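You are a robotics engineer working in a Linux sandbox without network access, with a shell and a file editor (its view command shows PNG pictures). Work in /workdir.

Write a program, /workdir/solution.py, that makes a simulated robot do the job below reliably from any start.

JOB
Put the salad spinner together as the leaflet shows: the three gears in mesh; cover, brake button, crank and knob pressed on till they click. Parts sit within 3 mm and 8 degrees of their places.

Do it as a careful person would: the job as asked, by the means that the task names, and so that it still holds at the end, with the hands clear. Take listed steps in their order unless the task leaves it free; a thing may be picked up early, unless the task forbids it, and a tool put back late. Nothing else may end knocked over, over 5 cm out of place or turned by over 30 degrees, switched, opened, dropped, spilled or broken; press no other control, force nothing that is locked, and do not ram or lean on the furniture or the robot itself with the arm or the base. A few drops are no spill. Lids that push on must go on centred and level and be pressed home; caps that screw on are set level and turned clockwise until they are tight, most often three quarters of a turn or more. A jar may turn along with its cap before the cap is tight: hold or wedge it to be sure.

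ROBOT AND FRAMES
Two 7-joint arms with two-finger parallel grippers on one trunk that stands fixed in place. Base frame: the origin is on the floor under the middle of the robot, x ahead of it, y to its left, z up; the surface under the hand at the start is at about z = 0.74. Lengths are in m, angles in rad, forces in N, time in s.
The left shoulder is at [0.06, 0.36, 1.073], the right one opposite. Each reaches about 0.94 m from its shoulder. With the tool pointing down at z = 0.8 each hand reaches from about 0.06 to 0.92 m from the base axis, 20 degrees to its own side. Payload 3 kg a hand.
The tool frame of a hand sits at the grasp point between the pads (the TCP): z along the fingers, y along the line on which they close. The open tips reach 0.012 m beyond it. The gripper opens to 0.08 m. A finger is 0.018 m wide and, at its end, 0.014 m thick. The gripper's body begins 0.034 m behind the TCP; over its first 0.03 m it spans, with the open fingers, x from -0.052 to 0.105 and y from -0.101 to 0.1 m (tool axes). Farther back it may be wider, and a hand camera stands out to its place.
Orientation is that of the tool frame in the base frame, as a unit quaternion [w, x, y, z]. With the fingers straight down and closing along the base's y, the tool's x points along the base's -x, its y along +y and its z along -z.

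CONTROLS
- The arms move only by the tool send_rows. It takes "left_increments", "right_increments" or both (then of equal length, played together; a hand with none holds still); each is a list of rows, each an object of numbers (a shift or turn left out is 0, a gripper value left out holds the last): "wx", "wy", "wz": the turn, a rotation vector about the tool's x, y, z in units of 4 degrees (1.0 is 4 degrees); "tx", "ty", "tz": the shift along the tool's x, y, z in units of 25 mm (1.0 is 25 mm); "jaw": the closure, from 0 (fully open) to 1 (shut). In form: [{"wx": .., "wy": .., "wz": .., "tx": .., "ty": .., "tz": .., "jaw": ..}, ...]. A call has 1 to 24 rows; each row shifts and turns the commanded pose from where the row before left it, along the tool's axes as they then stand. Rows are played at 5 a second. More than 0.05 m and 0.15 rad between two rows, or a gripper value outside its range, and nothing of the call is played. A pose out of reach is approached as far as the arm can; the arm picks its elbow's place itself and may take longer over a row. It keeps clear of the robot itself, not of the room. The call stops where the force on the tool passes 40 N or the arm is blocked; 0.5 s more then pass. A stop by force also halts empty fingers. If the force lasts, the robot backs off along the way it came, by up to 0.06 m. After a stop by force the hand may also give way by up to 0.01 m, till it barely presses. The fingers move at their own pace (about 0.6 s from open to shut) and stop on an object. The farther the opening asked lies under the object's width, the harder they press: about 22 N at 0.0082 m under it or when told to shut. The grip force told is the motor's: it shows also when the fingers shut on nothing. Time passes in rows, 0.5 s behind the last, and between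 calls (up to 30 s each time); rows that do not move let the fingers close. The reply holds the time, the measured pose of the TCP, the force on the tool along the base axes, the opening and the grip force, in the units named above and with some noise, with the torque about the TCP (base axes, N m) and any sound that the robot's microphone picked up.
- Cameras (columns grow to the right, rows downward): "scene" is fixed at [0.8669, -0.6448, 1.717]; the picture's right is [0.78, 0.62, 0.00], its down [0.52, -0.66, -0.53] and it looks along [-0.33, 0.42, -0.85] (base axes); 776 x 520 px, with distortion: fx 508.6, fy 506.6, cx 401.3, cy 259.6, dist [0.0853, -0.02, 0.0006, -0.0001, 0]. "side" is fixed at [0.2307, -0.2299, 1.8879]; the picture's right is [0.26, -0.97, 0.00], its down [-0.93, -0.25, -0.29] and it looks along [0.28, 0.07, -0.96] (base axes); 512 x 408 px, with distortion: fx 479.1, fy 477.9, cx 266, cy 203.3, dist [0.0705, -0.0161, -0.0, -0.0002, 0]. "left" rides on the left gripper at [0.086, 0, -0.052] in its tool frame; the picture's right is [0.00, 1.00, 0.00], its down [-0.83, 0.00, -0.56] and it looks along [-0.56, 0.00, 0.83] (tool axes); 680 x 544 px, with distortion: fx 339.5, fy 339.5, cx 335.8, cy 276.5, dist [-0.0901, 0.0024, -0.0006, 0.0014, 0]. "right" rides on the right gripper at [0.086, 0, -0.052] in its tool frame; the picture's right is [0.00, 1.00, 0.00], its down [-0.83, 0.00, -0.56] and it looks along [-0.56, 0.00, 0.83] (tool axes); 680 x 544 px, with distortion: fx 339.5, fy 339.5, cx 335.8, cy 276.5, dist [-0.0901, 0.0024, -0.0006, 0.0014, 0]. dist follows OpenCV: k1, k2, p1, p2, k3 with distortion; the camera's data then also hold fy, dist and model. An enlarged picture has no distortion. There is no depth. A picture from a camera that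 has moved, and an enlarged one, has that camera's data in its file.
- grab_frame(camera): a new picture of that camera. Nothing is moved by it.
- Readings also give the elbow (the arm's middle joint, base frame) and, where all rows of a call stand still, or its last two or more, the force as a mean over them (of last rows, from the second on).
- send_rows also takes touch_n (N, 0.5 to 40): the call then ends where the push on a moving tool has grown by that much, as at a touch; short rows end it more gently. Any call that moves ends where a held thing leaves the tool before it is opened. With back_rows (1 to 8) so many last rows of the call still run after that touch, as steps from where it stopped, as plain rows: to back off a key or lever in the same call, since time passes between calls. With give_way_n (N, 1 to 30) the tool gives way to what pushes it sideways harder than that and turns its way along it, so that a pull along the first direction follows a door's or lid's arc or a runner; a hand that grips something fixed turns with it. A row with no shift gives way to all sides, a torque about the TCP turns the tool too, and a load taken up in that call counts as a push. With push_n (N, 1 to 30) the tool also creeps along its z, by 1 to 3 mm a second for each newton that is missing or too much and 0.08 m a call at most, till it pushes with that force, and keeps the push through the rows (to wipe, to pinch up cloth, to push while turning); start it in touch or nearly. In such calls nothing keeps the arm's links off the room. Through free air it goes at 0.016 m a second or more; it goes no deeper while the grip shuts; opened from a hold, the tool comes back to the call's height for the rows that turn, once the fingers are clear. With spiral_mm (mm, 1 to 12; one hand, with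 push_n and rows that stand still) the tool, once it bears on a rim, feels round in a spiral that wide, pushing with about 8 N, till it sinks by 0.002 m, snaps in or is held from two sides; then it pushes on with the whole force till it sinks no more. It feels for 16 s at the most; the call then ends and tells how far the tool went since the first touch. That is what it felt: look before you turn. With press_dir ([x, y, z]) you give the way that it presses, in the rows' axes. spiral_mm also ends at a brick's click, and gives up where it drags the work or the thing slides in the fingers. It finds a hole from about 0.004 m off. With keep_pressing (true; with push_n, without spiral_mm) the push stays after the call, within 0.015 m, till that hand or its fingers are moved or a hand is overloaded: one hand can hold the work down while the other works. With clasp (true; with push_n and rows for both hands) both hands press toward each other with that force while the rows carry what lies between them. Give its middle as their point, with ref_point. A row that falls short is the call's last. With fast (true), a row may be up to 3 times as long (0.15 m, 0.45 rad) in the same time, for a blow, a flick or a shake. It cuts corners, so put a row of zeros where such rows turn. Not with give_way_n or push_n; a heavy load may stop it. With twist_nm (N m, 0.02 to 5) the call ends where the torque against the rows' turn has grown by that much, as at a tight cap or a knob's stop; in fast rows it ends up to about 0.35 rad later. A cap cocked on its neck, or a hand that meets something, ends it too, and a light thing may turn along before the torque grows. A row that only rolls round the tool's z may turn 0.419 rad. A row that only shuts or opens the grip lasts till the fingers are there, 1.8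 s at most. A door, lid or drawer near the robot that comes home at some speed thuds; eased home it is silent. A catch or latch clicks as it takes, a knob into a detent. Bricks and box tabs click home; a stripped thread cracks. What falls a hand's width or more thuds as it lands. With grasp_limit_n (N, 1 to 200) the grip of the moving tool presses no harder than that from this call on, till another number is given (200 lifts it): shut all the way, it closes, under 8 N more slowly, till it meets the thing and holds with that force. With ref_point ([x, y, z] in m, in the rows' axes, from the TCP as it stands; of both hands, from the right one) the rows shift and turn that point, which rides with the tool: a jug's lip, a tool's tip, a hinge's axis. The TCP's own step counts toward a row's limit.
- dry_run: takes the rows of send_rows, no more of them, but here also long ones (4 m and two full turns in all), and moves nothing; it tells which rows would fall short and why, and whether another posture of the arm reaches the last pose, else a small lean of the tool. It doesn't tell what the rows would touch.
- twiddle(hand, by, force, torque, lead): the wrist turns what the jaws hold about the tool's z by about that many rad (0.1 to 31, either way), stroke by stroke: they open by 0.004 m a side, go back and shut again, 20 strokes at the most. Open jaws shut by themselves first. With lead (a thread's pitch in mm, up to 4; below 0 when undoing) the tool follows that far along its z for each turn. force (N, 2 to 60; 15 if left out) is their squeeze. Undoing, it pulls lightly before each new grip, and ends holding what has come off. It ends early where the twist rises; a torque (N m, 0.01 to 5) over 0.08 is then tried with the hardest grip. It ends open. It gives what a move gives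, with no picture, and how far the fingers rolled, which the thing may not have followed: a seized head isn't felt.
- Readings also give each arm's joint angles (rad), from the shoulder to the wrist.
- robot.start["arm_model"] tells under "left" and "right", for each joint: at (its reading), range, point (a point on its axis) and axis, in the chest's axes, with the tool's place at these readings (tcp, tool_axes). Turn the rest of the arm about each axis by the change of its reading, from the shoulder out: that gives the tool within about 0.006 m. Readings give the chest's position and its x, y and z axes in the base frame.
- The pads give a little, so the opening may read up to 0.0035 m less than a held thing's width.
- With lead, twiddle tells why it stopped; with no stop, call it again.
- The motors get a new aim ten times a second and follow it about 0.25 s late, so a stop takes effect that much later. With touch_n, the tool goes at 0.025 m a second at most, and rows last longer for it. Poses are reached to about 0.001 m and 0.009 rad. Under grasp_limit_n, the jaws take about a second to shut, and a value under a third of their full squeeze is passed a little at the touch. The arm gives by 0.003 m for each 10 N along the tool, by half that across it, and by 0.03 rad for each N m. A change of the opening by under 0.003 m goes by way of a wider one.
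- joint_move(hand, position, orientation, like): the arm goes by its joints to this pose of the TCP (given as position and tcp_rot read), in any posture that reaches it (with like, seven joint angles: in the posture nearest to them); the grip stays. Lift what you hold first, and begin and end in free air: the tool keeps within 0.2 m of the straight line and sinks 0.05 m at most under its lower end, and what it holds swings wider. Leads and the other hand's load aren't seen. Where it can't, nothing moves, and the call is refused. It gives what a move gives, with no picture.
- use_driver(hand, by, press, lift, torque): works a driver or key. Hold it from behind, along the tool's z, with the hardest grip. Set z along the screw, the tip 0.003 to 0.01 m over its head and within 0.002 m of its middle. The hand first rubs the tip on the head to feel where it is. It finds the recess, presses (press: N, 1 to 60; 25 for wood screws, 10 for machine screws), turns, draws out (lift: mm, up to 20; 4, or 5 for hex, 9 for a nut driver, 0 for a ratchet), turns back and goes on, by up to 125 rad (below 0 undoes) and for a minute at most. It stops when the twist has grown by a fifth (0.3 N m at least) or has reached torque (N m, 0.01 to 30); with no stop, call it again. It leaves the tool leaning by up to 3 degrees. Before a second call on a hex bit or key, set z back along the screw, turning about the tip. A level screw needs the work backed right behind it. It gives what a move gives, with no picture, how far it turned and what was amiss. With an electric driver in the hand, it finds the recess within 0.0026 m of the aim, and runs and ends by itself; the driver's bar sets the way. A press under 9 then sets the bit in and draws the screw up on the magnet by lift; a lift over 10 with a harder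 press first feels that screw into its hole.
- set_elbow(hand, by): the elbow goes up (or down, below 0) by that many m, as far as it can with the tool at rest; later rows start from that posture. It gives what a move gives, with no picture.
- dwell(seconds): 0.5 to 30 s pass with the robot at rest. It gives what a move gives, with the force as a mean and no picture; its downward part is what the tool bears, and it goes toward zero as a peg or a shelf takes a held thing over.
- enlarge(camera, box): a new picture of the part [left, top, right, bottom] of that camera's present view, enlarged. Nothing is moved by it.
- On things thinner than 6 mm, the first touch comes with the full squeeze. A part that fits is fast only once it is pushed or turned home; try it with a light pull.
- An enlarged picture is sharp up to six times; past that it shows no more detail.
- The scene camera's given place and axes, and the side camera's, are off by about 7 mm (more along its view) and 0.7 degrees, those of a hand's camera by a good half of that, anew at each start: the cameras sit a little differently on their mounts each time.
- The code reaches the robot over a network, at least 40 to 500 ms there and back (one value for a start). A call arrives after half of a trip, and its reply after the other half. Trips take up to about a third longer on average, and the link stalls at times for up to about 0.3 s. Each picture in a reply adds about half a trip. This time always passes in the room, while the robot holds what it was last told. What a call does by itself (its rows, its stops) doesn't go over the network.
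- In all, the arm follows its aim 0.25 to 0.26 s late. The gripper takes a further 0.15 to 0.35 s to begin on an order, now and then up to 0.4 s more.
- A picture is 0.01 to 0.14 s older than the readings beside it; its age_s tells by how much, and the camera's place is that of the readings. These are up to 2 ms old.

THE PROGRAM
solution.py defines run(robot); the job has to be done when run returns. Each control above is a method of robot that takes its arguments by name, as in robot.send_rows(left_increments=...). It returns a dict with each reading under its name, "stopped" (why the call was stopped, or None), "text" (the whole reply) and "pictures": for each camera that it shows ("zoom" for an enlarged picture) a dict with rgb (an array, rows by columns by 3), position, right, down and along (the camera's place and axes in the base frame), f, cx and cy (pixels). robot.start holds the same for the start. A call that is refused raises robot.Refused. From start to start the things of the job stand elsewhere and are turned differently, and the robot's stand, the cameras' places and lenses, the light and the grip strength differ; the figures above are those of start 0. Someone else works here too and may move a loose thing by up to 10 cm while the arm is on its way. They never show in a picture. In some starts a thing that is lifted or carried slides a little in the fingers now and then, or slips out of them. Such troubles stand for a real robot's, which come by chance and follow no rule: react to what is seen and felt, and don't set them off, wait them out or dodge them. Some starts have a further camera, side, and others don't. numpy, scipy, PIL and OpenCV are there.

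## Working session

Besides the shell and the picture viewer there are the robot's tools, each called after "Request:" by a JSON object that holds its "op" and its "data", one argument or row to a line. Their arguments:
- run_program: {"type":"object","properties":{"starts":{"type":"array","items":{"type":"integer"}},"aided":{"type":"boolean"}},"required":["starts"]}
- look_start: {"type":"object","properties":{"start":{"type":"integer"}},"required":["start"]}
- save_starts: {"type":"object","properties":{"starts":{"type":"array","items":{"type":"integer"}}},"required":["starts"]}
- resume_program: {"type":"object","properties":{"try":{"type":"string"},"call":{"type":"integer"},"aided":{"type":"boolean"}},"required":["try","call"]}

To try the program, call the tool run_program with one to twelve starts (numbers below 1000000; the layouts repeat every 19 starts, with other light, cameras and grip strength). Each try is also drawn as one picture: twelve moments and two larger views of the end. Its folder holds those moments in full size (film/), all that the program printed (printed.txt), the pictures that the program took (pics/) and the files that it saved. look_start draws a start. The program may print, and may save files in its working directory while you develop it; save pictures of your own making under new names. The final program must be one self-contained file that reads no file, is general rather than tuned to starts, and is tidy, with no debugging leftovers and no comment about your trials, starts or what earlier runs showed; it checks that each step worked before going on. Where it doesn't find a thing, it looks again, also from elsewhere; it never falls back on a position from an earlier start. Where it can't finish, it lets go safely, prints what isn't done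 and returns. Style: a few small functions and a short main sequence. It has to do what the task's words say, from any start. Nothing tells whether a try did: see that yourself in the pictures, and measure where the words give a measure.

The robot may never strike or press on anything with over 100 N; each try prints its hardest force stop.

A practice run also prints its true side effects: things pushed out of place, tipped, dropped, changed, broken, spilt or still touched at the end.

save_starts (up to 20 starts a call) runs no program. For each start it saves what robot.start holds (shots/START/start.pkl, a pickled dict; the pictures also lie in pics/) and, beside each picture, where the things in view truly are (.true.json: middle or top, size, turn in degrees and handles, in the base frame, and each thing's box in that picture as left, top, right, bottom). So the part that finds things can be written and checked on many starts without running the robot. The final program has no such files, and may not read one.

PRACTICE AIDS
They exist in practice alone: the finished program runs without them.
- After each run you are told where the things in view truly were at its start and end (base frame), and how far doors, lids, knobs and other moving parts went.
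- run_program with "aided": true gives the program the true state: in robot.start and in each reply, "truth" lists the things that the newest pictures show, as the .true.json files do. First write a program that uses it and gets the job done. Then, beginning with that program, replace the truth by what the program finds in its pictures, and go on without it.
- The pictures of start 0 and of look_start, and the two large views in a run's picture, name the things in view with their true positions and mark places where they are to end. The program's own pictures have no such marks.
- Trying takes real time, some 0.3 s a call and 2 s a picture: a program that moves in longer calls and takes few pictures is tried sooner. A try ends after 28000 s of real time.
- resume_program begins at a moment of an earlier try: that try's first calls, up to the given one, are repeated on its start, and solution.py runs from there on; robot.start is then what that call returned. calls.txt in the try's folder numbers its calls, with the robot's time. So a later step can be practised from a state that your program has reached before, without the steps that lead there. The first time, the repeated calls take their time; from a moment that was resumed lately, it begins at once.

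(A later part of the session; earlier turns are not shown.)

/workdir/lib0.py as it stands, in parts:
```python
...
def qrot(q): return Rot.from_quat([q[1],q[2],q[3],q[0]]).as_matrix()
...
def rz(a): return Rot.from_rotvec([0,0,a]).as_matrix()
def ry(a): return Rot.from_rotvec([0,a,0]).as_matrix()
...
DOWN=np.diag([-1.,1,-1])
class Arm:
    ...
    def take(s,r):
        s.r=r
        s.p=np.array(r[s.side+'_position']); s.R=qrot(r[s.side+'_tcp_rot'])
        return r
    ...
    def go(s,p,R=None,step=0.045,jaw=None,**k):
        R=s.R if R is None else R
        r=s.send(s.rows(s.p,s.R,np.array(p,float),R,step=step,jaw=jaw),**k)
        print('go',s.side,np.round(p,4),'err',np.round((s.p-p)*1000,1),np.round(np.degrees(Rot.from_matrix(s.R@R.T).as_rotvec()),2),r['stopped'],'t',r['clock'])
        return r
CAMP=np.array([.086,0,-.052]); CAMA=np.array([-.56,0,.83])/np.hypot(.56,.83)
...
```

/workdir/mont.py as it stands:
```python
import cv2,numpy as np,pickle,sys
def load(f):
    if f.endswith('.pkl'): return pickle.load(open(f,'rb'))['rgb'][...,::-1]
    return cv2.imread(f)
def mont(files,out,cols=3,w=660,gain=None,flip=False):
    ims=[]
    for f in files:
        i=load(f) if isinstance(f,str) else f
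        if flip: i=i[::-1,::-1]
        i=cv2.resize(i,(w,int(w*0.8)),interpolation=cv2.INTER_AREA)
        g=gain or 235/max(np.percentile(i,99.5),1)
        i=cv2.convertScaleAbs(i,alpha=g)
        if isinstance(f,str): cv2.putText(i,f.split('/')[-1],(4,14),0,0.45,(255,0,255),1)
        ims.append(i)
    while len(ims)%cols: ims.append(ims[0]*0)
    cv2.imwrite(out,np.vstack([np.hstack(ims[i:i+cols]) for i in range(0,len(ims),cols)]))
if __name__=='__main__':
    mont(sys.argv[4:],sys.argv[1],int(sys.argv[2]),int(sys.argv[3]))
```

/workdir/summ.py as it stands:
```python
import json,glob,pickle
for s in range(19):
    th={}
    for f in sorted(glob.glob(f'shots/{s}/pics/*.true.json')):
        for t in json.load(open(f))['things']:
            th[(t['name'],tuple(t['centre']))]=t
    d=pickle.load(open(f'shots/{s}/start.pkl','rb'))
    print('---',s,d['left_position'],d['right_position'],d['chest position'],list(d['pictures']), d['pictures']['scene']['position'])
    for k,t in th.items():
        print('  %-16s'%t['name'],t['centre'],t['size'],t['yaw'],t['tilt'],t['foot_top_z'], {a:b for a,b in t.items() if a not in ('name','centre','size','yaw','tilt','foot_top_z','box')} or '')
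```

View /workdir/v/a.png

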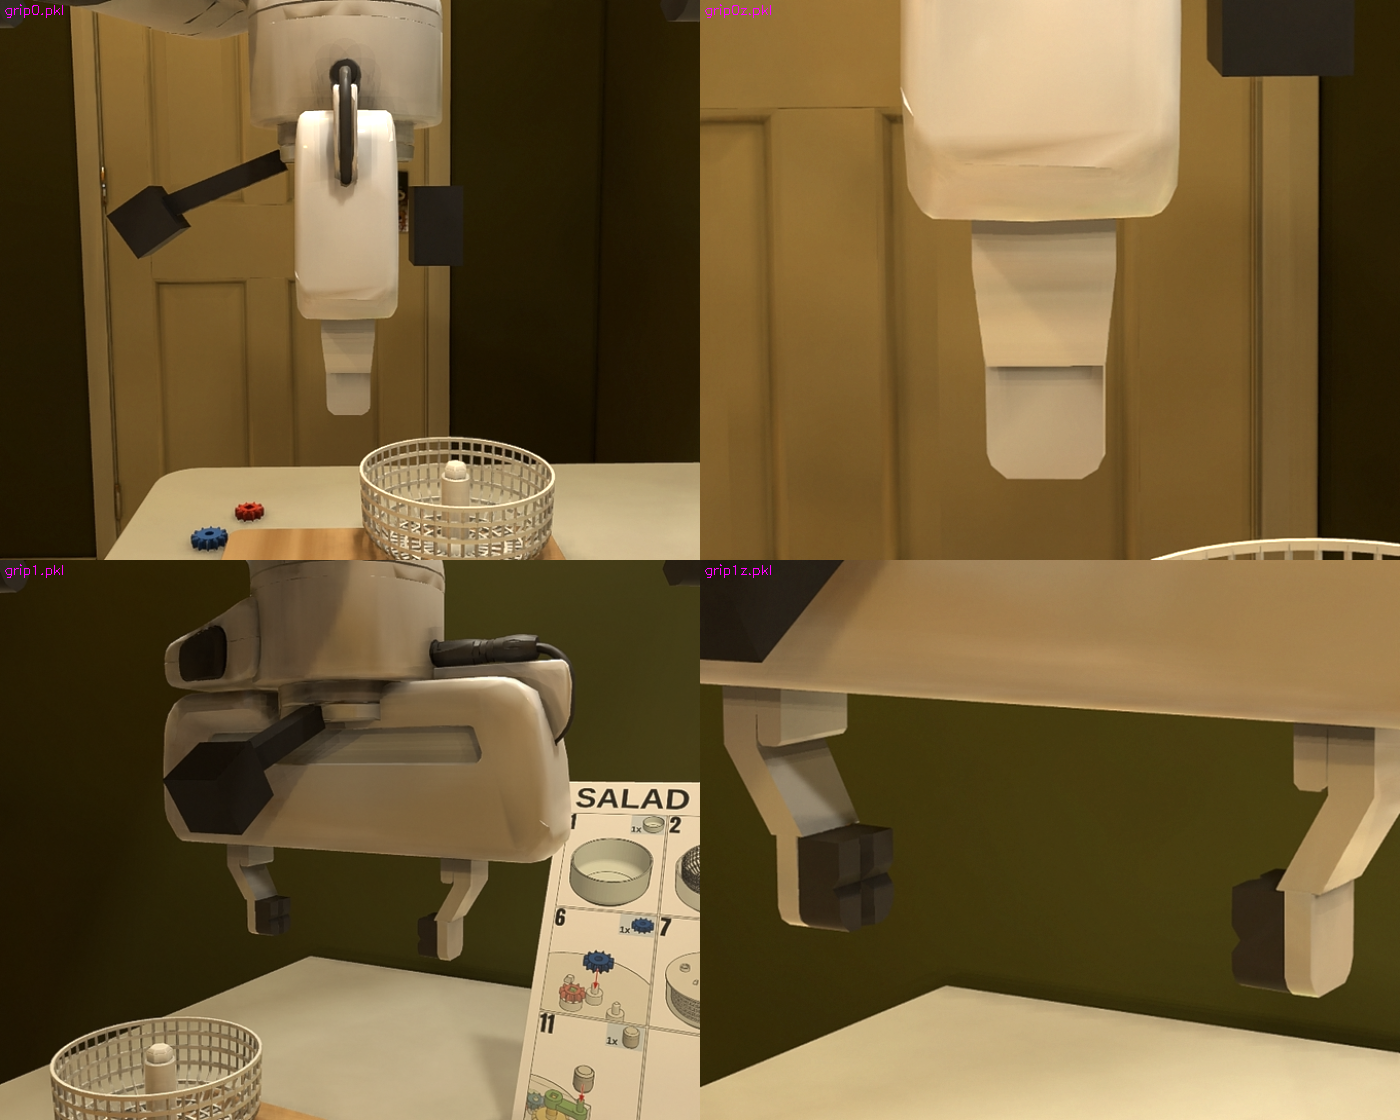

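```bash
cd /workdir
python3 -c "
import pickle,numpy as np
from lib0 import *
np.set_printoptions(precision=4,suppress=True,linewidth=200)
for s in range(8):
    d=pickle.load(open(f'shots/{s}/start.pkl','rb'))
    for a in ('left','right'):
        p=d['pictures'][a]; R=qrot(d[a+'_tcp_rot'])
        print(s,a,R.T@(p['position']-d[a+'_position']),R.T@p['right'],R.T@p['along'],p['f'],p['fy'],p['cx'],p['cy'],p['dist'],p['rgb'].shape, p['rgb'].mean((0,1)).round())
"
python3 -c "
from mont import *
mont([f'shots/{s}/pics/000_right.png' for s in (1,2,4,6,8,9,10,11,13,16,17,18)],'v/a.png',4,480,gain=1)"
```

```text
0 left [ 0.0869  0.0004 -0.0515] [-0.0018  1.      0.0015] [-0.5623 -0.0023  0.8269] 339.5 339.5 335.8 276.5 [-0.0901  0.0024 -0.0006  0.0014  0.    ] (544, 680, 3) [118.  97.  63.]
0 right [ 0.0858  0.     -0.0526] [-0.0019  1.      0.0014] [-0.5627 -0.0022  0.8267] 339.5 339.5 335.8 276.5 [-0.0901  0.0024 -0.0006  0.0014  0.    ] (544, 680, 3) [107.  96.  67.]
1 left [ 0.0857  0.0006 -0.0511] [-0.0007  1.      0.0005] [-0.5621 -0.0008  0.827 ] 339.5 339.5 335.8 276.5 [-0.0901  0.0024 -0.0006  0.0014  0.    ] (544, 680, 3) [122. 108.  72.]
1 right [ 0.0863 -0.0011 -0.0526] [-0.0005  1.      0.0006] [-0.562  -0.0007  0.8271] 339.5 339.5 335.8 276.5 [-0.0901  0.0024 -0.0006  0.0014  0.    ] (544, 680, 3) [130. 108.  71.]
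2 left [ 0.0865  0.0009 -0.0513] [-0.0013  1.     -0.0011] [-0.5615  0.0001  0.8274] 339.5 339.5 335.8 276.5 [-0.0901  0.0024 -0.0006  0.0014  0.    ] (544, 680, 3) [90. 77. 53.]
2 right [ 0.0854 -0.0003 -0.053 ] [-0.0013  1.     -0.0016] [-0.5618  0.0005  0.8272] 339.5 339.5 335.8 276.5 [-0.0901  0.0024 -0.0006  0.0014  0.    ] (544, 680, 3) [103.  88.  66.]
3 left [ 0.0858 -0.0001 -0.0513] [-0.0001  1.     -0.0015] [-0.5622  0.0012  0.827 ] 339.5 339.5 335.8 276.5 [-0.0901  0.0024 -0.0006  0.0014  0.    ] (544, 680, 3) [116. 105.  73.]
3 right [ 0.0879 -0.0005 -0.0528] [-0.0001  1.     -0.0013] [-0.5622  0.0011  0.827 ] 339.5 339.5 335.8 276.5 [-0.0901  0.0024 -0.0006  0.0014  0.    ] (544, 680, 3) [148. 128.  91.]
4 left [ 0.0863  0.0002 -0.0514] [ 0.0007  1.     -0.0004] [-0.5634  0.0008  0.8262] 339.5 339.5 335.8 276.5 [-0.0901  0.0024 -0.0006  0.0014  0.    ] (544, 680, 3) [123. 103.  67.]
4 right [ 0.0862 -0.0009 -0.0524] [ 0.0024  1.     -0.0004] [-0.5633  0.0016  0.8263] 339.5 339.5 335.8 276.5 [-0.0901  0.0024 -0.0006  0.0014  0.    ] (544, 680, 3) [135. 109.  69.]
5 left [ 0.0858  0.0004 -0.0512] [-0.0003  1.     -0.0002] [-0.5623  0.      0.827 ] 339.5 339.5 335.8 276.5 [-0.0901  0.0024 -0.0006  0.0014  0.    ] (544, 680, 3) [111.  97.  63.]
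5 right [ 0.087  -0.001  -0.0525] [-0.0001  1.     -0.0001] [-0.5624  0.0001  0.827 ] 339.5 339.5 335.8 276.5 [-0.0901  0.0024 -0.0006  0.0014  0.    ] (544, 680, 3) [140. 116.  76.]
6 left [ 0.0864 -0.0004 -0.0515] [-0.0016  1.      0.0011] [-0.562  -0.0018  0.8272] 339.5 339.5 335.8 276.5 [-0.0901  0.0024 -0.0006  0.0014  0.    ] (544, 680, 3) [100.  84.  54.]
6 right [ 0.0865  0.0009 -0.0524] [0.0001 1.     0.0012] [-0.5618 -0.001   0.8272] 339.5 339.5 335.8 276.5 [-0.0901  0.0024 -0.0006  0.0014  0.    ] (544, 680, 3) [106.  92.  62.]
7 left [ 0.087   0.0002 -0.0514] [0.0012 1.     0.0011] [-0.5618 -0.0003  0.8273] 339.5 339.5 335.8 276.5 [-0.0901  0.0024 -0.0006  0.0014  0.    ] (544, 680, 3) [133. 115.  72.]
7 right [ 0.0854  0.0003 -0.0526] [-0.0008  1.      0.001 ] [-0.5619 -0.0012  0.8271] 339.5 339.5 335.8 276.5 [-0.0901  0.0024 -0.0006  0.0014  0.    ] (544, 680, 3) [145. 123.  80.]
```

View /workdir/v/a.png

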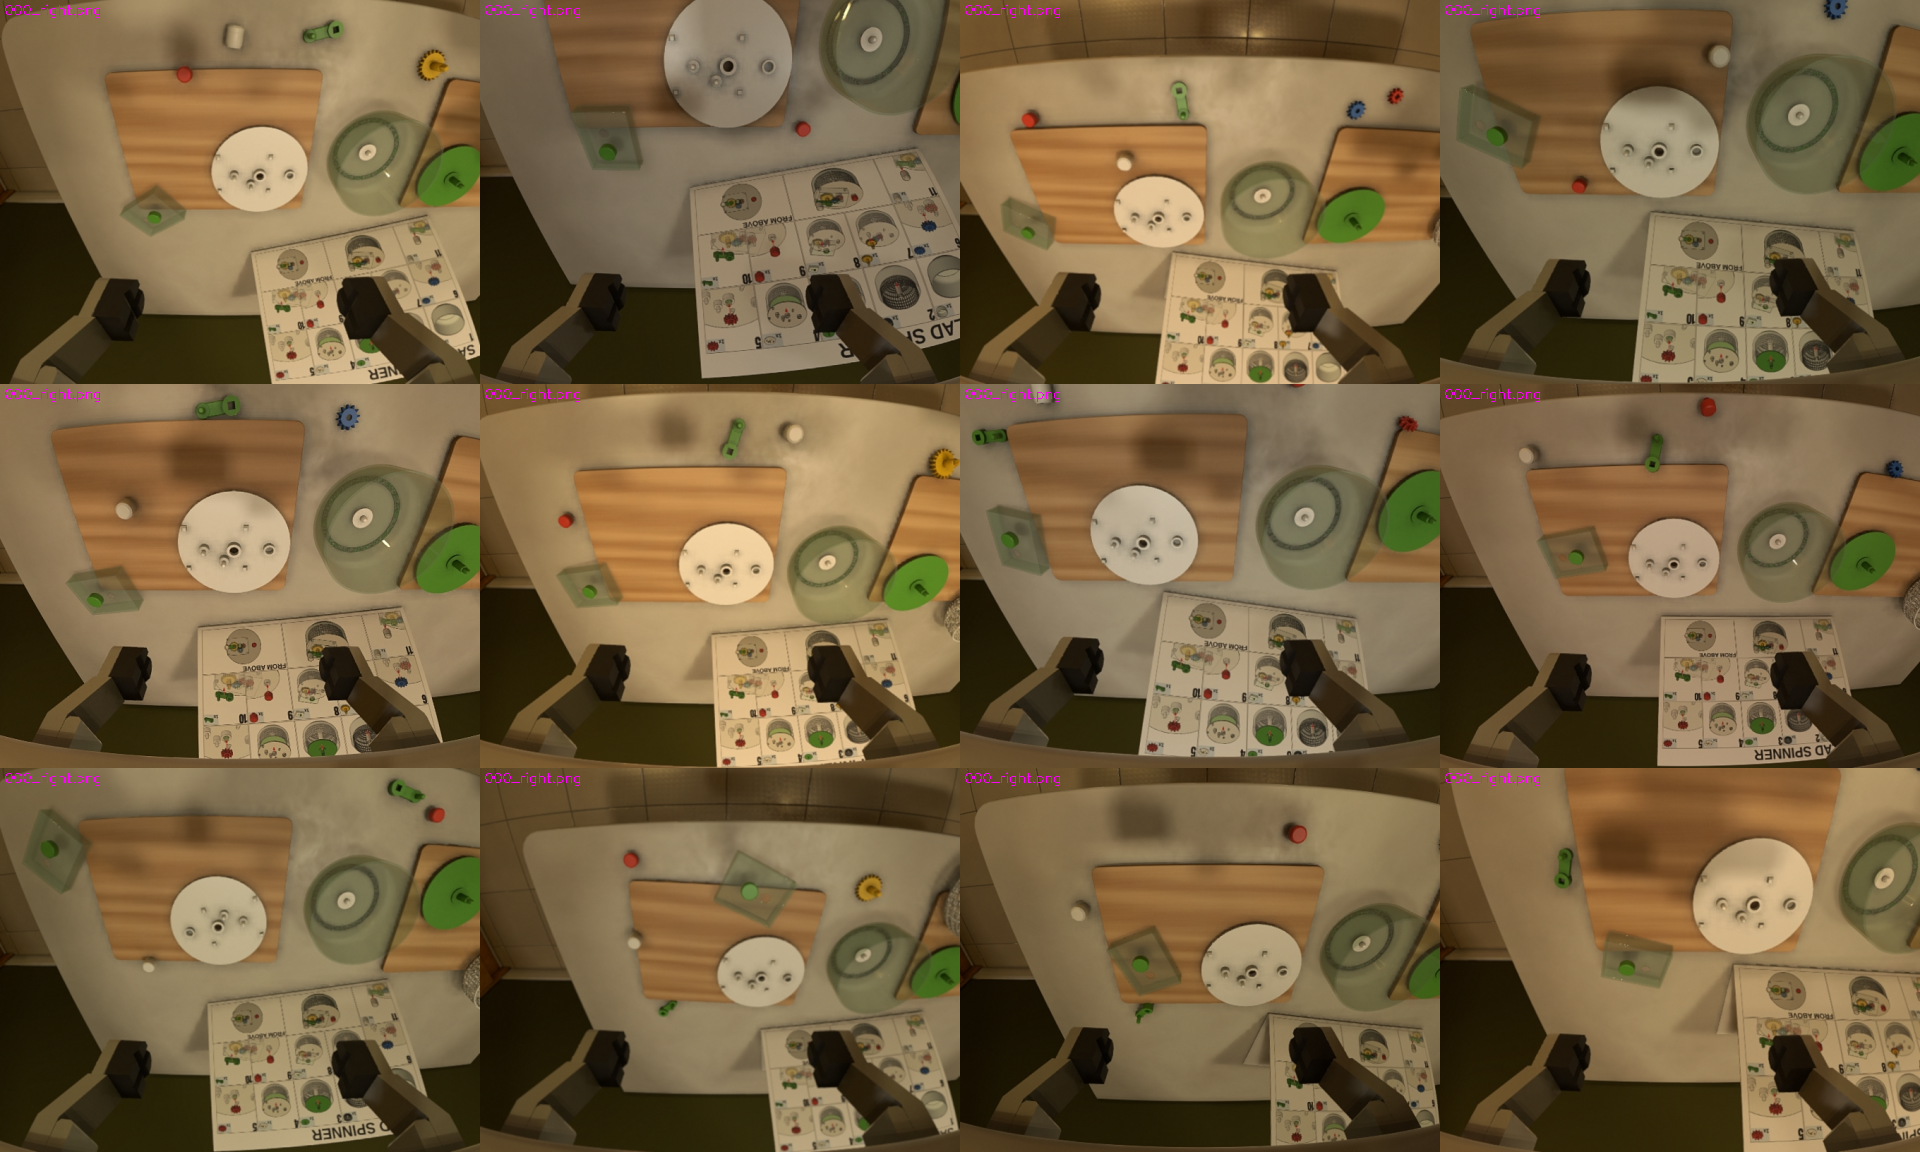

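```bash
cd /workdir; cat > devlog.py <<'E'
class Logged:
    """dev only: keeps all replies"""
    def __init__(s,robot):
        s._r=robot; s.start=robot.start; s.Refused=robot.Refused; s.log=[('start',{},s._strip(robot.start),None)]; s.tag=None
    def _strip(s,r):
        q={k:v for k,v in r.items() if k!='pictures'}
        q['pictures']={c:{k:v for k,v in p.items() if k!='rgb'} for c,p in r.get('pictures',{}).items()}
        return q
    def __getattr__(s,n):
        f=getattr(s._r,n)
        def g(**k):
            r=f(**k); s.log.append((n,k,s._strip(r),s.tag)); return r
        return g
    def save(s):
        import pickle; pickle.dump(s.log,open('log.pkl','wb'))
E
cat lib0.py devlog.py > solution.py; cat >> solution.py <<'E'
def shot(robot,arm,c,rad,tag,yaw,elev,d):
    Rt=rz(np.radians(yaw))@ry(np.radians(elev-56))@DOWN
    p=c-Rt@CAMA*d-Rt@CAMP
    if p[2]<0.86: arm.go([p[0],p[1],0.9],Rt)
    arm.go(p,Rt); arm.take(robot.dwell(seconds=0.5))
    cam=arm.p+arm.R@CAMP; a=arm.R@CAMA; r=arm.R[:,1]; dn=np.cross(a,r)
    e=c-cam; u=335.8+339.5*(e@r)/(e@a); v=276.5+339.5*(e@dn)/(e@a); h=max(45,rad*339.5/(e@a))
    robot.tag=tag
    robot.enlarge(camera=arm.side,box=[int(u-h*1.25),int(v-h),int(u+h*1.25),int(v+h)])
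    robot.tag=None
    if p[2]<0.86: arm.go([p[0],p[1],0.9],Rt)
def run(robot):
    robot=Logged(robot)
    try: main(robot)
    finally: robot.save()
def main(robot):
    T={t['name']:t for t in robot.start['truth']}
    L=Arm(robot,'left'); R=Arm(robot,'right')
    L.go([0.42,0.5,1.1],DOWN); R.go([0.42,-0.5,1.1],DOWN)
    std=lambda y,d=.19:[(0,80,d),(0,50,d),(y,45,d),(y*1.3,22,d+.03)]
    plan=[(L,'drive disc',[(0,85,.24),(0,56,.24),(60,50,.24),(-60,50,.24),(-110,60,.22),(-20,20,.26)]),
      (L,'spinner lid',[(-30,85,.26),(-30,56,.26),(-90,50,.26)]),
      (L,'spinner bowl',[(0,85,.28),(0,56,.28),(-60,50,.28),(30,60,.28)]),
      (L,'spinner basket',[(0,85,.26),(0,50,.26),(-60,45,.26),(-60,20,.28)]),
      (L,'large gear',std(-50)),(L,'idler gear',std(-50)),(L,'small gear',std(-50)),
      (R,'spinner lid',[(0,85,.26),(0,56,.26),(60,50,.26),(-60,50,.26),(110,60,.24),(20,20,.28)]),
      (R,'drive disc',[(30,85,.24),(30,56,.24),(90,50,.24)]),
      (R,'gear cover',std(50,.22)),(R,'brake button',std(50)),(R,'spinner crank',std(50)),(R,'spinner knob',std(50))]
    last=L
    for arm,n,vs in plan:
        if arm is not last: L.go([0.42,0.5,1.1],DOWN)
        last=arm
        t=T[n]; c=np.array(t['centre']); rad=max(t['size'])*0.62
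        arm.go([c[0],c[1],0.97],DOWN)
        for yaw,elev,d in vs: shot(robot,arm,c,rad,n,yaw,elev,d)
        arm.go([arm.p[0],arm.p[1],0.97],DOWN)
E
python3 summ.py | grep -A15 -e '--- 6 ' | cut -c1-90
```

```text
--- 6 [0.6316, 0.3008, 1.1] [0.6218, -0.2192, 1.0361] [-0.0001, -0.0, 1.073] ['scene', 'ri
  spinner bowl     [0.631, -0.043, 0.784] [0.169, 0.169, 0.088] -90.0 0 [0.74, 0.828] 
  spinner basket   [0.682, 0.319, 0.786] [0.147, 0.147, 0.068] -90.0 0 [0.752, 0.82] 
  drive disc       [0.684, 0.141, 0.775] [0.137, 0.137, 0.046] -90.0 0 [0.752, 0.798] 
  spinner lid      [0.679, -0.245, 0.768] [0.174, 0.174, 0.032] -91.0 0 [0.752, 0.784] 
  small gear       [0.757, 0.466, 0.744] [0.025, 0.026, 0.009] 58.0 0 [0.74, 0.749] 
  idler gear       [0.493, -0.024, 0.745] [0.03, 0.03, 0.009] -154.0 0 [0.74, 0.749] 
  large gear       [0.504, 0.255, 0.772] [0.047, 0.047, 0.04] -28.0 0 [0.752, 0.792] 
  gear cover       [0.639, -0.482, 0.771] [0.105, 0.083, 0.038] -120.0 0 [0.752, 0.79] 
  brake button     [0.738, -0.377, 0.763] [0.022, 0.022, 0.022] -39.0 0 [0.752, 0.774] 
  spinner crank    [0.448, -0.258, 0.753] [0.056, 0.022, 0.026] 107.0 0 [0.74, 0.766] 
  spinner knob     [0.556, -0.169, 0.766] [0.024, 0.024, 0.028] -89.0 0 [0.752, 0.78] 
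  prep board       [0.635, -0.322, 0.746] [0.336, 0.262, 0.012] -91.0 0 [0.74, 0.752] 
  prep board       [0.634, 0.231, 0.746] [0.336, 0.262, 0.012] -90.0 0 [0.74, 0.752] 
  spinner leaflet  [0.931, -0.073, 0.873] [0.42, 0.193, 0.265] -98.0 0 [0.74, 1.005] 
--- 7 [0.5682, 0.1986, 1.0836] [0.5724, -0.2465, 1.1125] [-0.0, 0.0001, 1.0731] ['scene', 
```

Request:
{"op": "run_program", "data": {
  "starts": [6],
  "aided": true
}}

```text
start 6: the program ran to its end; ended at 296 s after 221 calls; force stops 0; side effects: none; picture: runs/005_start6/film.png
truly, at the start (base frame, m): spinner bowl middle [0.631, -0.043, 0.784], turned -90.0 degrees; spinner basket middle [0.682, 0.319, 0.786], turned -90.0 degrees; drive disc middle [0.684, 0.141, 0.775], turned -90.0 degrees; spinner lid middle [0.679, -0.245, 0.768], turned -91.0 degrees; small gear middle [0.757, 0.466, 0.744], turned 58.0 degrees; idler gear middle [0.493, -0.024, 0.745], turned -154.0 degrees; large gear middle [0.504, 0.255, 0.772], turned -28.0 degrees; gear cover middle [0.639, -0.482, 0.771], turned -120.0 degrees; brake button middle [0.738, -0.377, 0.763], turned -39.0 degrees; spinner crank middle [0.448, -0.258, 0.753], turned 107.0 degrees; spinner knob middle [0.556, -0.169, 0.766], turned -89.0 degrees; prep board middle [0.635, -0.322, 0.746], turned -91.0 degrees; prep board middle [0.634, 0.231, 0.746], turned -90.0 degrees; spinner leaflet middle [0.931, -0.073, 0.873], turned -98.0 degrees
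truly, at the end (base frame, m): spinner bowl middle [0.631, -0.043, 0.784], turned -90.0 degrees; spinner basket middle [0.682, 0.319, 0.786], turned -90.0 degrees; drive disc middle [0.684, 0.141, 0.775], turned -90.0 degrees; spinner lid middle [0.679, -0.245, 0.768], turned -91.0 degrees; small gear middle [0.757, 0.466, 0.744], turned 58.0 degrees; idler gear middle [0.493, -0.024, 0.745], turned -154.0 degrees; large gear middle [0.504, 0.255, 0.772], turned -28.0 degrees; gear cover middle [0.639, -0.482, 0.771], turned -120.0 degrees; brake button middle [0.738, -0.377, 0.763], turned -39.0 degrees; spinner crank middle [0.448, -0.258, 0.753], turned 107.0 degrees; spinner knob middle [0.556, -0.169, 0.766], turned -89.0 degrees; prep board middle [0.635, -0.322, 0.746], turned -91.0 degrees
[-1.4 -5.7 -0. ] [ 0.06 -0.1  -0.25] None t 233.9
go right [ 0.7068 -0.377   0.8658] err [-0.3  2.8 -2.3] [-0.11  0.04 -0.01] None t 237.7
go right [ 0.7123 -0.4077  0.8627] err [ 0.6  0.8 -1.6] [-0.05 -0.06  0.19] None t 241.3
go right [ 0.6942 -0.4709  0.9   ] err [-0.1 -3.8  0.2] [-0.   -0.17 -0.16] None t 244.4
go right [ 0.6942 -0.4709  0.8504] err [-1.8  1.9  0. ] [ 0.03 -0.27  0.42] None t 245.5
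go right [ 0.6942 -0.4709  0.9   ] err [ 1.4 -0.8 -1.5] [-0.32  0.32 -0.13] None t 248.0
go right [ 0.6956 -0.4717  0.97  ] err [1.2 1.3 3.6] [ 0.46 -0.34 -0.34] None t 250.6
go right [ 0.448 -0.258  0.97 ] err [-0.1  1.6 -0.3] [0. 0. 0.] None t 252.8
go right [ 0.4724 -0.258   0.9   ] err [-1.5 -0.9 -0.7] [-0.22  0.37  0.05] None t 254.1
go right [ 0.4724 -0.258   0.8576] err [-0.3  1.2  0.8] [0.14 0.13 0.09] None t 255.0
go right [ 0.4724 -0.258   0.9   ] err [-2.2 -3.4 -0.7] [0.02 0.01 0.11] None t 257.3
go right [ 0.4168 -0.258   0.9   ] err [2.1 2.1 1.2] [ 0.11 -0.31  0.01] None t 258.8
go right [ 0.4168 -0.258   0.8558] err [ 1.9 -0.2  0.1] [-0.23  0.38  0.1 ] None t 259.9
go right [ 0.4168 -0.258   0.9   ] err [-4.6  1.  -0.7] [-0.12  0.16  0.11] None t 262.4
go right [ 0.4223 -0.2887  0.9   ] err [ 2.6 -0.8  0. ] [0.16 0.06 0.05] None t 264.4
go right [ 0.4223 -0.2887  0.8527] err [-1.2  0.1 -1.9] [-0.03 -0.02 -0.22] None t 265.5
go right [ 0.4223 -0.2887  0.9   ] err [-0.2 -0.1  1.1] [0.15 0.04 0.21] None t 268.0
go right [ 0.4042 -0.3519  0.9   ] err [ 0.1 -1.1  1.5] [-0.19 -0.2   0.07] None t 269.5
go right [ 0.4042 -0.3519  0.8404] err [ 0.4  1.4 -0.9] [-0.19 -0.2   0.07] None t 270.6
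go right [ 0.4042 -0.3519  0.9   ] err [-1.  -1.   1.6] [ 0.1   0.29 -0.02] None t 273.1
go right [ 0.4032 -0.3529  0.97  ] err [ 1.  -0.8 -0.9] [ 0.23 -0.34 -0.23] None t 275.8
go right [ 0.556 -0.169  0.97 ] err [-1.5  0.5 -1.7] [-0.23  0.23  0.23] None t 277.7
go right [ 0.5804 -0.169   0.8706] err [-2.   0.   1.5] [ 0.06 -0.1  -0.25] None t 279.8
go right [ 0.5248 -0.169   0.8688] err [ 3.8  0.4 -0.5] [0.33 0.04 0.25] None t 283.5
go right [ 0.5303 -0.1997  0.8657] err [-0.9  0.7  1.2] [-0.21 -0.26  0.16] None t 287.0
go right [ 0.5122 -0.2629  0.9   ] err [ 0.5 -1.1  1.3] [ 0.1   0.29 -0.02] None t 290.0
go right [ 0.5122 -0.2629  0.8534] err [0.2 2.8 2.1] [ 0.04 -0.35  0.13] None t 291.1
go right [ 0.5122 -0.2629  0.9   ] err [ 0.3 -0.7 -4. ] [0.13 0.44 0.03] None t 293.4
go right [ 0.5125 -0.2636  0.97  ] err [-0.7 -0.4  1.2] [-0.23  0.   -0.34] None t 296.1
```

```bash
cd /workdir; cat > devload.py <<'E'
import pickle,glob,cv2,numpy as np
def load_log(run):
    d=glob.glob(f'/workdir/runs/{run:03d}_*')[0]
    log=pickle.load(open(d+'/log.pkl','rb'))
    out=[]
    for i,(n,k,r,tag) in enumerate(log):
        for c,p in r['pictures'].items(): p['file']=f'{d}/pics/{i:03d}_{c}.png'
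        out.append(dict(i=i,call=n,args=k,r=r,tag=tag))
    return out
def pic(e,c=None):
    c=c or list(e['r']['pictures'])[0]
    p=dict(e['r']['pictures'][c]); p['rgb']=cv2.imread(p['file'])[...,::-1].copy(); return p
E
python3 -c "
from devload import *
from lib0 import *
from mont import mont
np.set_printoptions(precision=4,suppress=True,linewidth=200)
L=[e for e in load_log(5) if e['tag']]
for e in L[::3]:
    a=e['args']['camera']; d=e['r']; p=d['pictures']['zoom']
    if a+'_position' not in d: 
        d=load_log(5)[e['i']-1]['r']
    R=qrot(d[a+'_tcp_rot'])
    print(e['i'],a,R.T@(p['position']-d[a+'_position']),R.T@p['right'],R.T@p['along'],p['f'])
print(L[0]['r'].keys())
low=[e for e in L if e['r']['pictures']['zoom']['along'][2]>-0.45]
mont([pic(e)['rgb'][...,::-1] for e in low],'v/a.png',4,490,flip=True)
"
```

```text
6 left [ 0.086  -0.0005 -0.0512] [0.0003 1.     0.0016] [-0.5614 -0.0011  0.8276] 745.8
15 left [ 0.0861 -0.0006 -0.0513] [-0.001   0.9999  0.    ] [-0.5637 -0.0006  0.826 ] 753.5
26 left [ 0.0863 -0.0006 -0.0513] [-0.0012  1.      0.0006] [-0.5614 -0.0012  0.8275] 620.2
37 left [ 0.086  -0.0005 -0.0516] [-0.0012  1.      0.0004] [-0.5619 -0.0011  0.8272] 690.3
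46 left [ 0.0868 -0.0001 -0.0515] [-0.0019  0.9999  0.0005] [-0.5621 -0.0014  0.8271] 699.7
57 left [ 0.0863 -0.0007 -0.0514] [0.0002 0.9999 0.0012] [-0.5634 -0.0009  0.8262] 753.1
68 left [ 0.0865 -0.0004 -0.0515] [-0.0012  1.      0.0006] [-0.5621 -0.0013  0.8271] 1739.0
82 left [ 0.0864 -0.0008 -0.0514] [-0.0025  1.     -0.0009] [-0.561  -0.0007  0.8279] 2034.5
97 left [ 0.0862 -0.0002 -0.0512] [0.0007 0.9999 0.0009] [-0.5632 -0.0003  0.8263] 2034.5
114 left [ 0.0864 -0.0002 -0.0514] [-0.0023  1.      0.0012] [-0.5624 -0.0022  0.8268] 2049.5
129 right [ 0.0869  0.0011 -0.0526] [-0.0013  1.      0.001 ] [-0.5615 -0.0015  0.8275] 623.7
138 right [ 0.0855  0.     -0.0526] [-0.0005  1.     -0.0006] [-0.5617  0.0003  0.8273] 571.5
149 right [ 0.0864  0.0013 -0.052 ] [-0.0007  1.      0.0026] [-0.5622 -0.0024  0.8271] 747.0
160 right [ 0.0865  0.001  -0.0527] [-0.0016  1.      0.002 ] [-0.5614 -0.0026  0.8275] 904.1
171 right [ 0.0872  0.001  -0.0522] [-0.0018  1.      0.0017] [-0.5628 -0.0023  0.8266] 2034.5
181 right [ 0.0856  0.0007 -0.0519] [-0.0008  1.      0.0008] [-0.5618 -0.0011  0.8273] 2047.1
198 right [ 0.086   0.0008 -0.0525] [-0.0002  1.     -0.0009] [-0.5617  0.0007  0.8274] 1467.7
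212 right [ 0.0868  0.001  -0.0523] [-0.0017  1.      0.0021] [-0.5626 -0.0026  0.8268] 2034.5
dict_keys(['stopped', 'text', '2.20 times; it has an f, cx and cy of its own', 'truth', 'pictures'])[ WARN:0@0.623] global loadsave.cpp:275 findDecoder imread_('/workdir/runs/005_start6/pics/021_zoom.png'): can't open/read file: check file path/integrity
Traceback (most recent call last):
  File "<string>", line 15, in <module>
    mont([pic(e)['rgb'][...,::-1] for e in low],'v/a.png',4,490,flip=True)
          ~~~^^^
  File "/workdir/devload.py", line 12, in pic
    p=dict(e['r']['pictures'][c]); p['rgb']=cv2.imread(p['file'])[...,::-1].copy(); return p
                                            ~~~~~~~~~~~~~~~~~~~~~^^^^^^^^^^
TypeError: 'NoneType' object is not subscriptable
```

View /workdir/v/a.png

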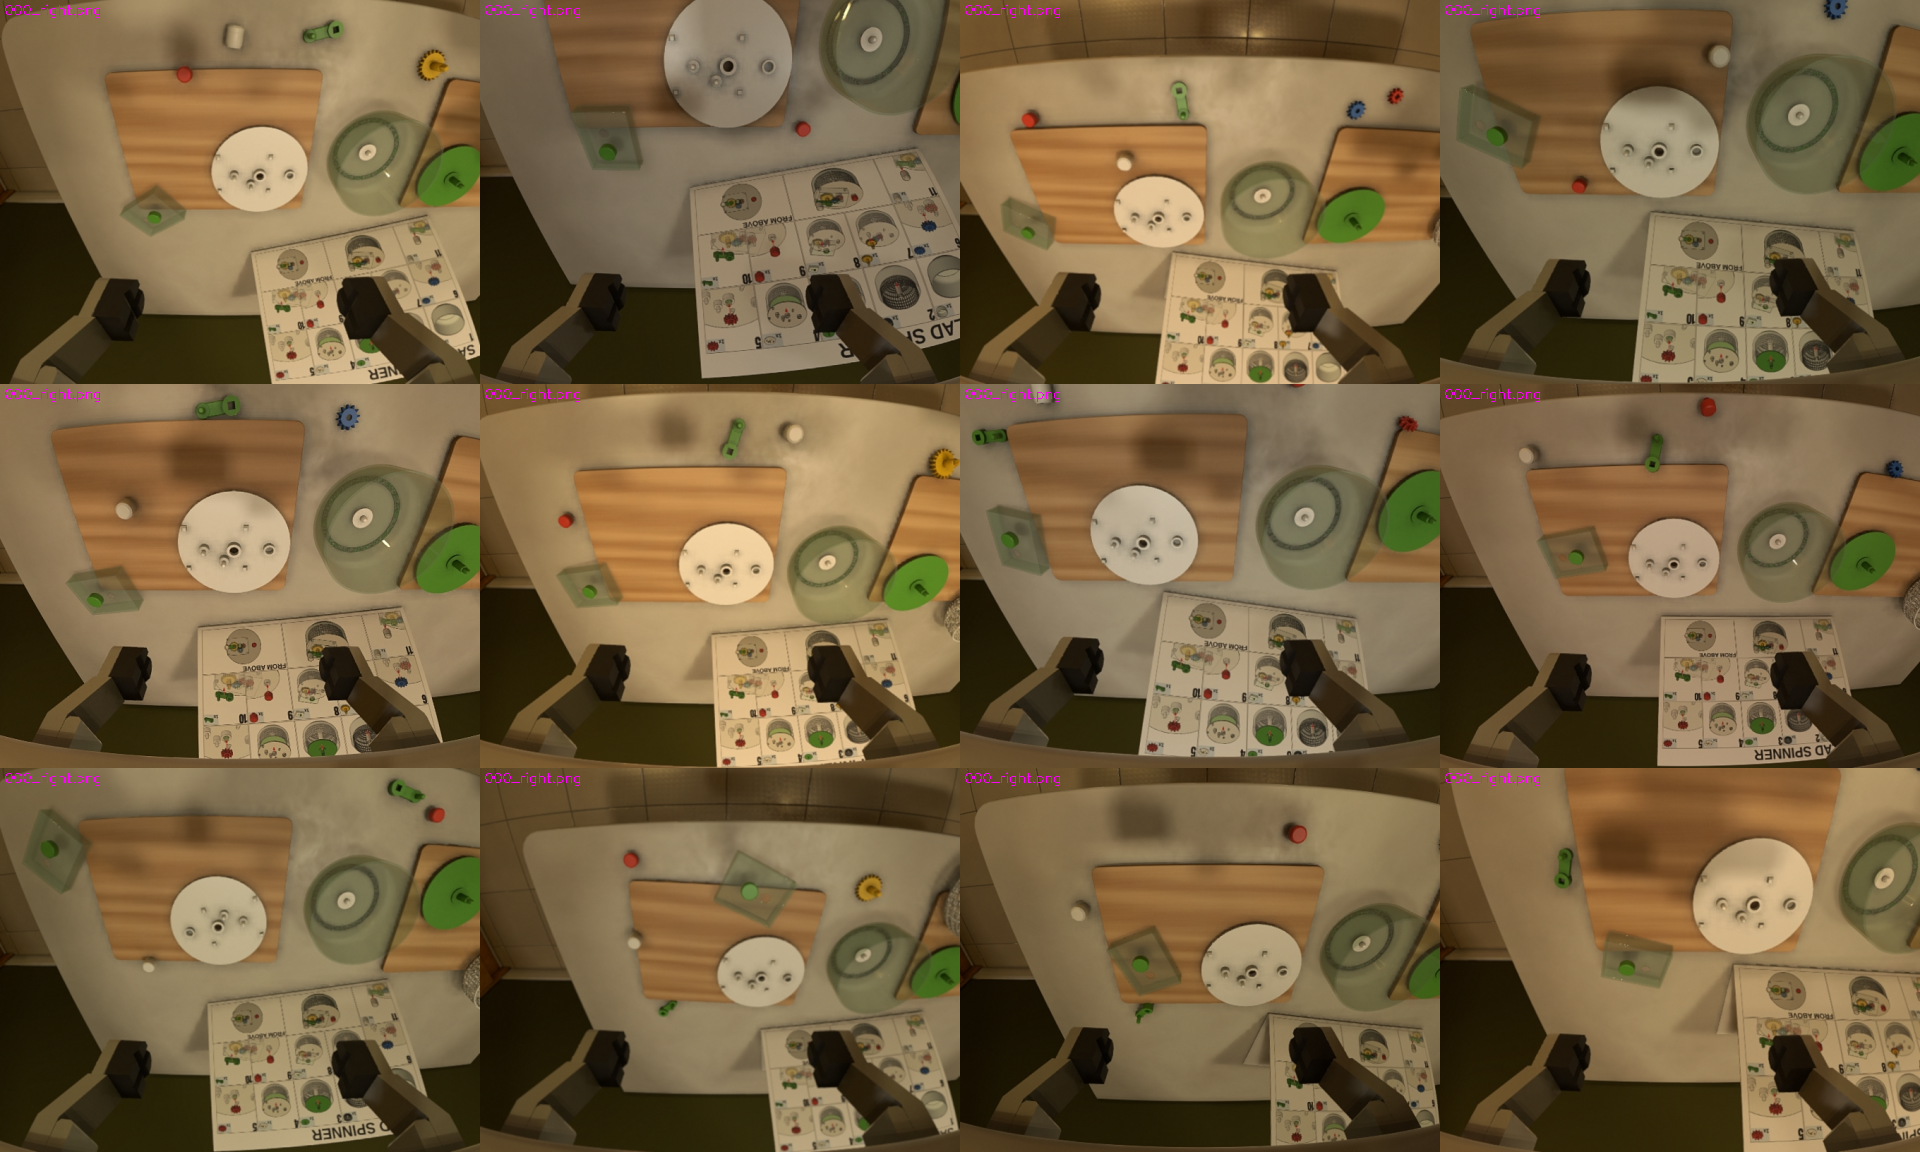

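```bash
cd /workdir; ls runs/005_start6/pics | grep png | tr '\n' ' '; head -8 runs/005_start6/calls.txt; du -sh runs/*; df -h . | tail -1
```

```text
000_left.png 000_right.png 000_scene.png 000_side.png 007_zoom.png 011_zoom.png 014_zoom.png 018_zoom.png 022_zoom.png 026_zoom.png 032_zoom.png 035_zoom.png 039_zoom.png 045_zoom.png 049_zoom.png 052_zoom.png 056_zoom.png 062_zoom.png 066_zoom.png 069_zoom.png 073_zoom.png 079_zoom.png 083_zoom.png 086_zoom.png 091_zoom.png 100_zoom.png 105_zoom.png 111_zoom.png 117_zoom.png 125_zoom.png 131_zoom.png 136_zoom.png 142_zoom.png 150_zoom.png 154_zoom.png 157_zoom.png 161_zoom.png 164_zoom.png 168_zoom.png 173_zoom.png 177_zoom.png 180_zoom.png 186_zoom.png 189_zoom.png 192_zoom.png 196_zoom.png 201_zoom.png 205_zoom.png 208_zoom.png 212_zoom.png 220_zoom.png 225_zoom.png 231_zoom.png 236_zoom.png 243_zoom.png 246_zoom.png 249_zoom.png 253_zoom.png 1 2.1 s send_rows
2 4.4 s send_rows
3 8.0 s send_rows
4 10.3 s send_rows
5 11.5 s dwell
6 11.6 s enlarge
7 13.3 s send_rows
8 14.5 s dwell
7.9M	runs/002_start3
59M	runs/003_start3
66M	runs/004_start3
27M	runs/005_start6
/dev/vda        252G  1.7G   80G   2% /
```

```bash
cd /workdir; cat > devload.py <<'E'
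import pickle,glob,cv2,numpy as np,os
def rundir(run):
    return run if isinstance(run,str) else glob.glob(f'/workdir/runs/{run:03d}_*')[0]
def load_log(run):
    d=rundir(run)
    log=pickle.load(open(d+'/log.pkl','rb'))
    files=[f for f in sorted(glob.glob(d+'/pics/*.png'),key=lambda f:int(os.path.basename(f).split('_')[0])) if not os.path.basename(f).startswith('000_')]
    need=sum(len(r['pictures']) for n,k,r,t in log[1:])
    files=files[len(files)-need:]
    out=[]
    for i,(n,k,r,tag) in enumerate(log):
        for c,p in r['pictures'].items(): p['file']=f'{d}/pics/000_{c}.png' if i==0 else files.pop(0)
        out.append(dict(i=i,call=n,args=k,r=r,tag=tag))
    return out
def pic(e,c=None):
    c=c or list(e['r']['pictures'])[0]
    p=dict(e['r']['pictures'][c]); p['rgb']=cv2.imread(p['file'])[...,::-1].copy(); return p
E
python3 -c "
from devload import *
from lib0 import *
from mont import mont
np.set_printoptions(precision=2,suppress=True,linewidth=200)
A=load_log(5)
L=[e for e in A if e['tag']]
for e in L[::3]:
    a=e['args']['camera']; p=e['r']['pictures']['zoom']
    d=A[e['i']-1]['r']
    Rc=np.stack([p['right'],p['down'],p['along']],1)
    Rm=np.array([[0,1,0],[-.827,0,-.5622],[-.5622,0,.827]]).T
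    R=Rc@Rm.T
    print(e['i'],a,1000*(p['position']-R@CAMP-d[a+'_position']),1000*Rot.from_matrix(R@qrot(d[a+'_tcp_rot']).T).as_rotvec(),d[a+'_position'])
low=[e for e in L if e['r']['pictures']['zoom']['along'][2]>-0.45]
mont([pic(e)['rgb'][...,::-1] for e in low],'v/a.png',4,490,flip=True)
"
```

```text
6 left [-0.49 -0.5  -0.69] [-1.23  1.01  1.09] [0.7123, 0.1376, 0.9274]
15 left [-0.59 -0.38 -0.58] [-1.55 -0.98 -0.95] [0.6526, 0.197, 0.9189]
26 left [-0.34 -0.69 -0.79] [-0.6   0.95 -1.18] [0.657, -0.1729, 0.9711]
37 left [-0.23 -0.67 -0.37] [-0.93  0.4  -0.91] [0.6527, -0.0419, 0.9745]
46 left [-0.57 -0.67 -0.47] [-0.58 -0.14 -1.86] [0.5814, -0.0735, 0.9676]
57 left [-0.69 -0.28 -0.52] [-1.91  0.3  -0.04] [0.6384, 0.3972, 0.9353]
68 left [-0.44 -0.57 -0.56] [-0.53  0.09 -1.34] [0.4752, 0.2559, 0.8746]
82 left [-0.71 -0.99 -0.53] [-0.17  1.5  -2.66] [0.5183, -0.0241, 0.8501]
97 left [-0.03 -0.28 -0.63] [-1.59  0.5   0.1 ] [0.4533, 0.0718, 0.8318]
114 left [-0.56 -0.1  -0.68] [-0.7   0.37 -2.48] [0.7307, 0.4965, 0.8415]
129 right [-0.93  0.94  0.5 ] [-0.98  0.84 -1.28] [0.6218, -0.2417, 0.9314]
138 right [-0.17  0.44  0.49] [-0.8   0.37 -0.51] [0.6924, -0.2806, 0.917]
149 right [-0.92  0.79  0.01] [-2.21 -1.19 -0.64] [0.6428, 0.1165, 0.9237]
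160 right [-0.61  0.79  0.53] [-1.8   0.9  -1.84] [0.5901, -0.4832, 0.899]
171 right [-0.94  0.72  0.74] [-2.25 -0.71 -0.95] [0.7609, -0.3827, 0.8667]
181 right [-0.39  0.61  0.06] [-0.57 -0.08 -1.08] [0.6924, -0.4693, 0.8504]
198 right [-0.68  0.42  0.39] [0.08 1.07 0.04] [0.4211, -0.2887, 0.851]
212 right [-0.84  0.79  0.25] [-1.85 -0.42 -1.89] [0.5285, -0.1686, 0.8683]
```

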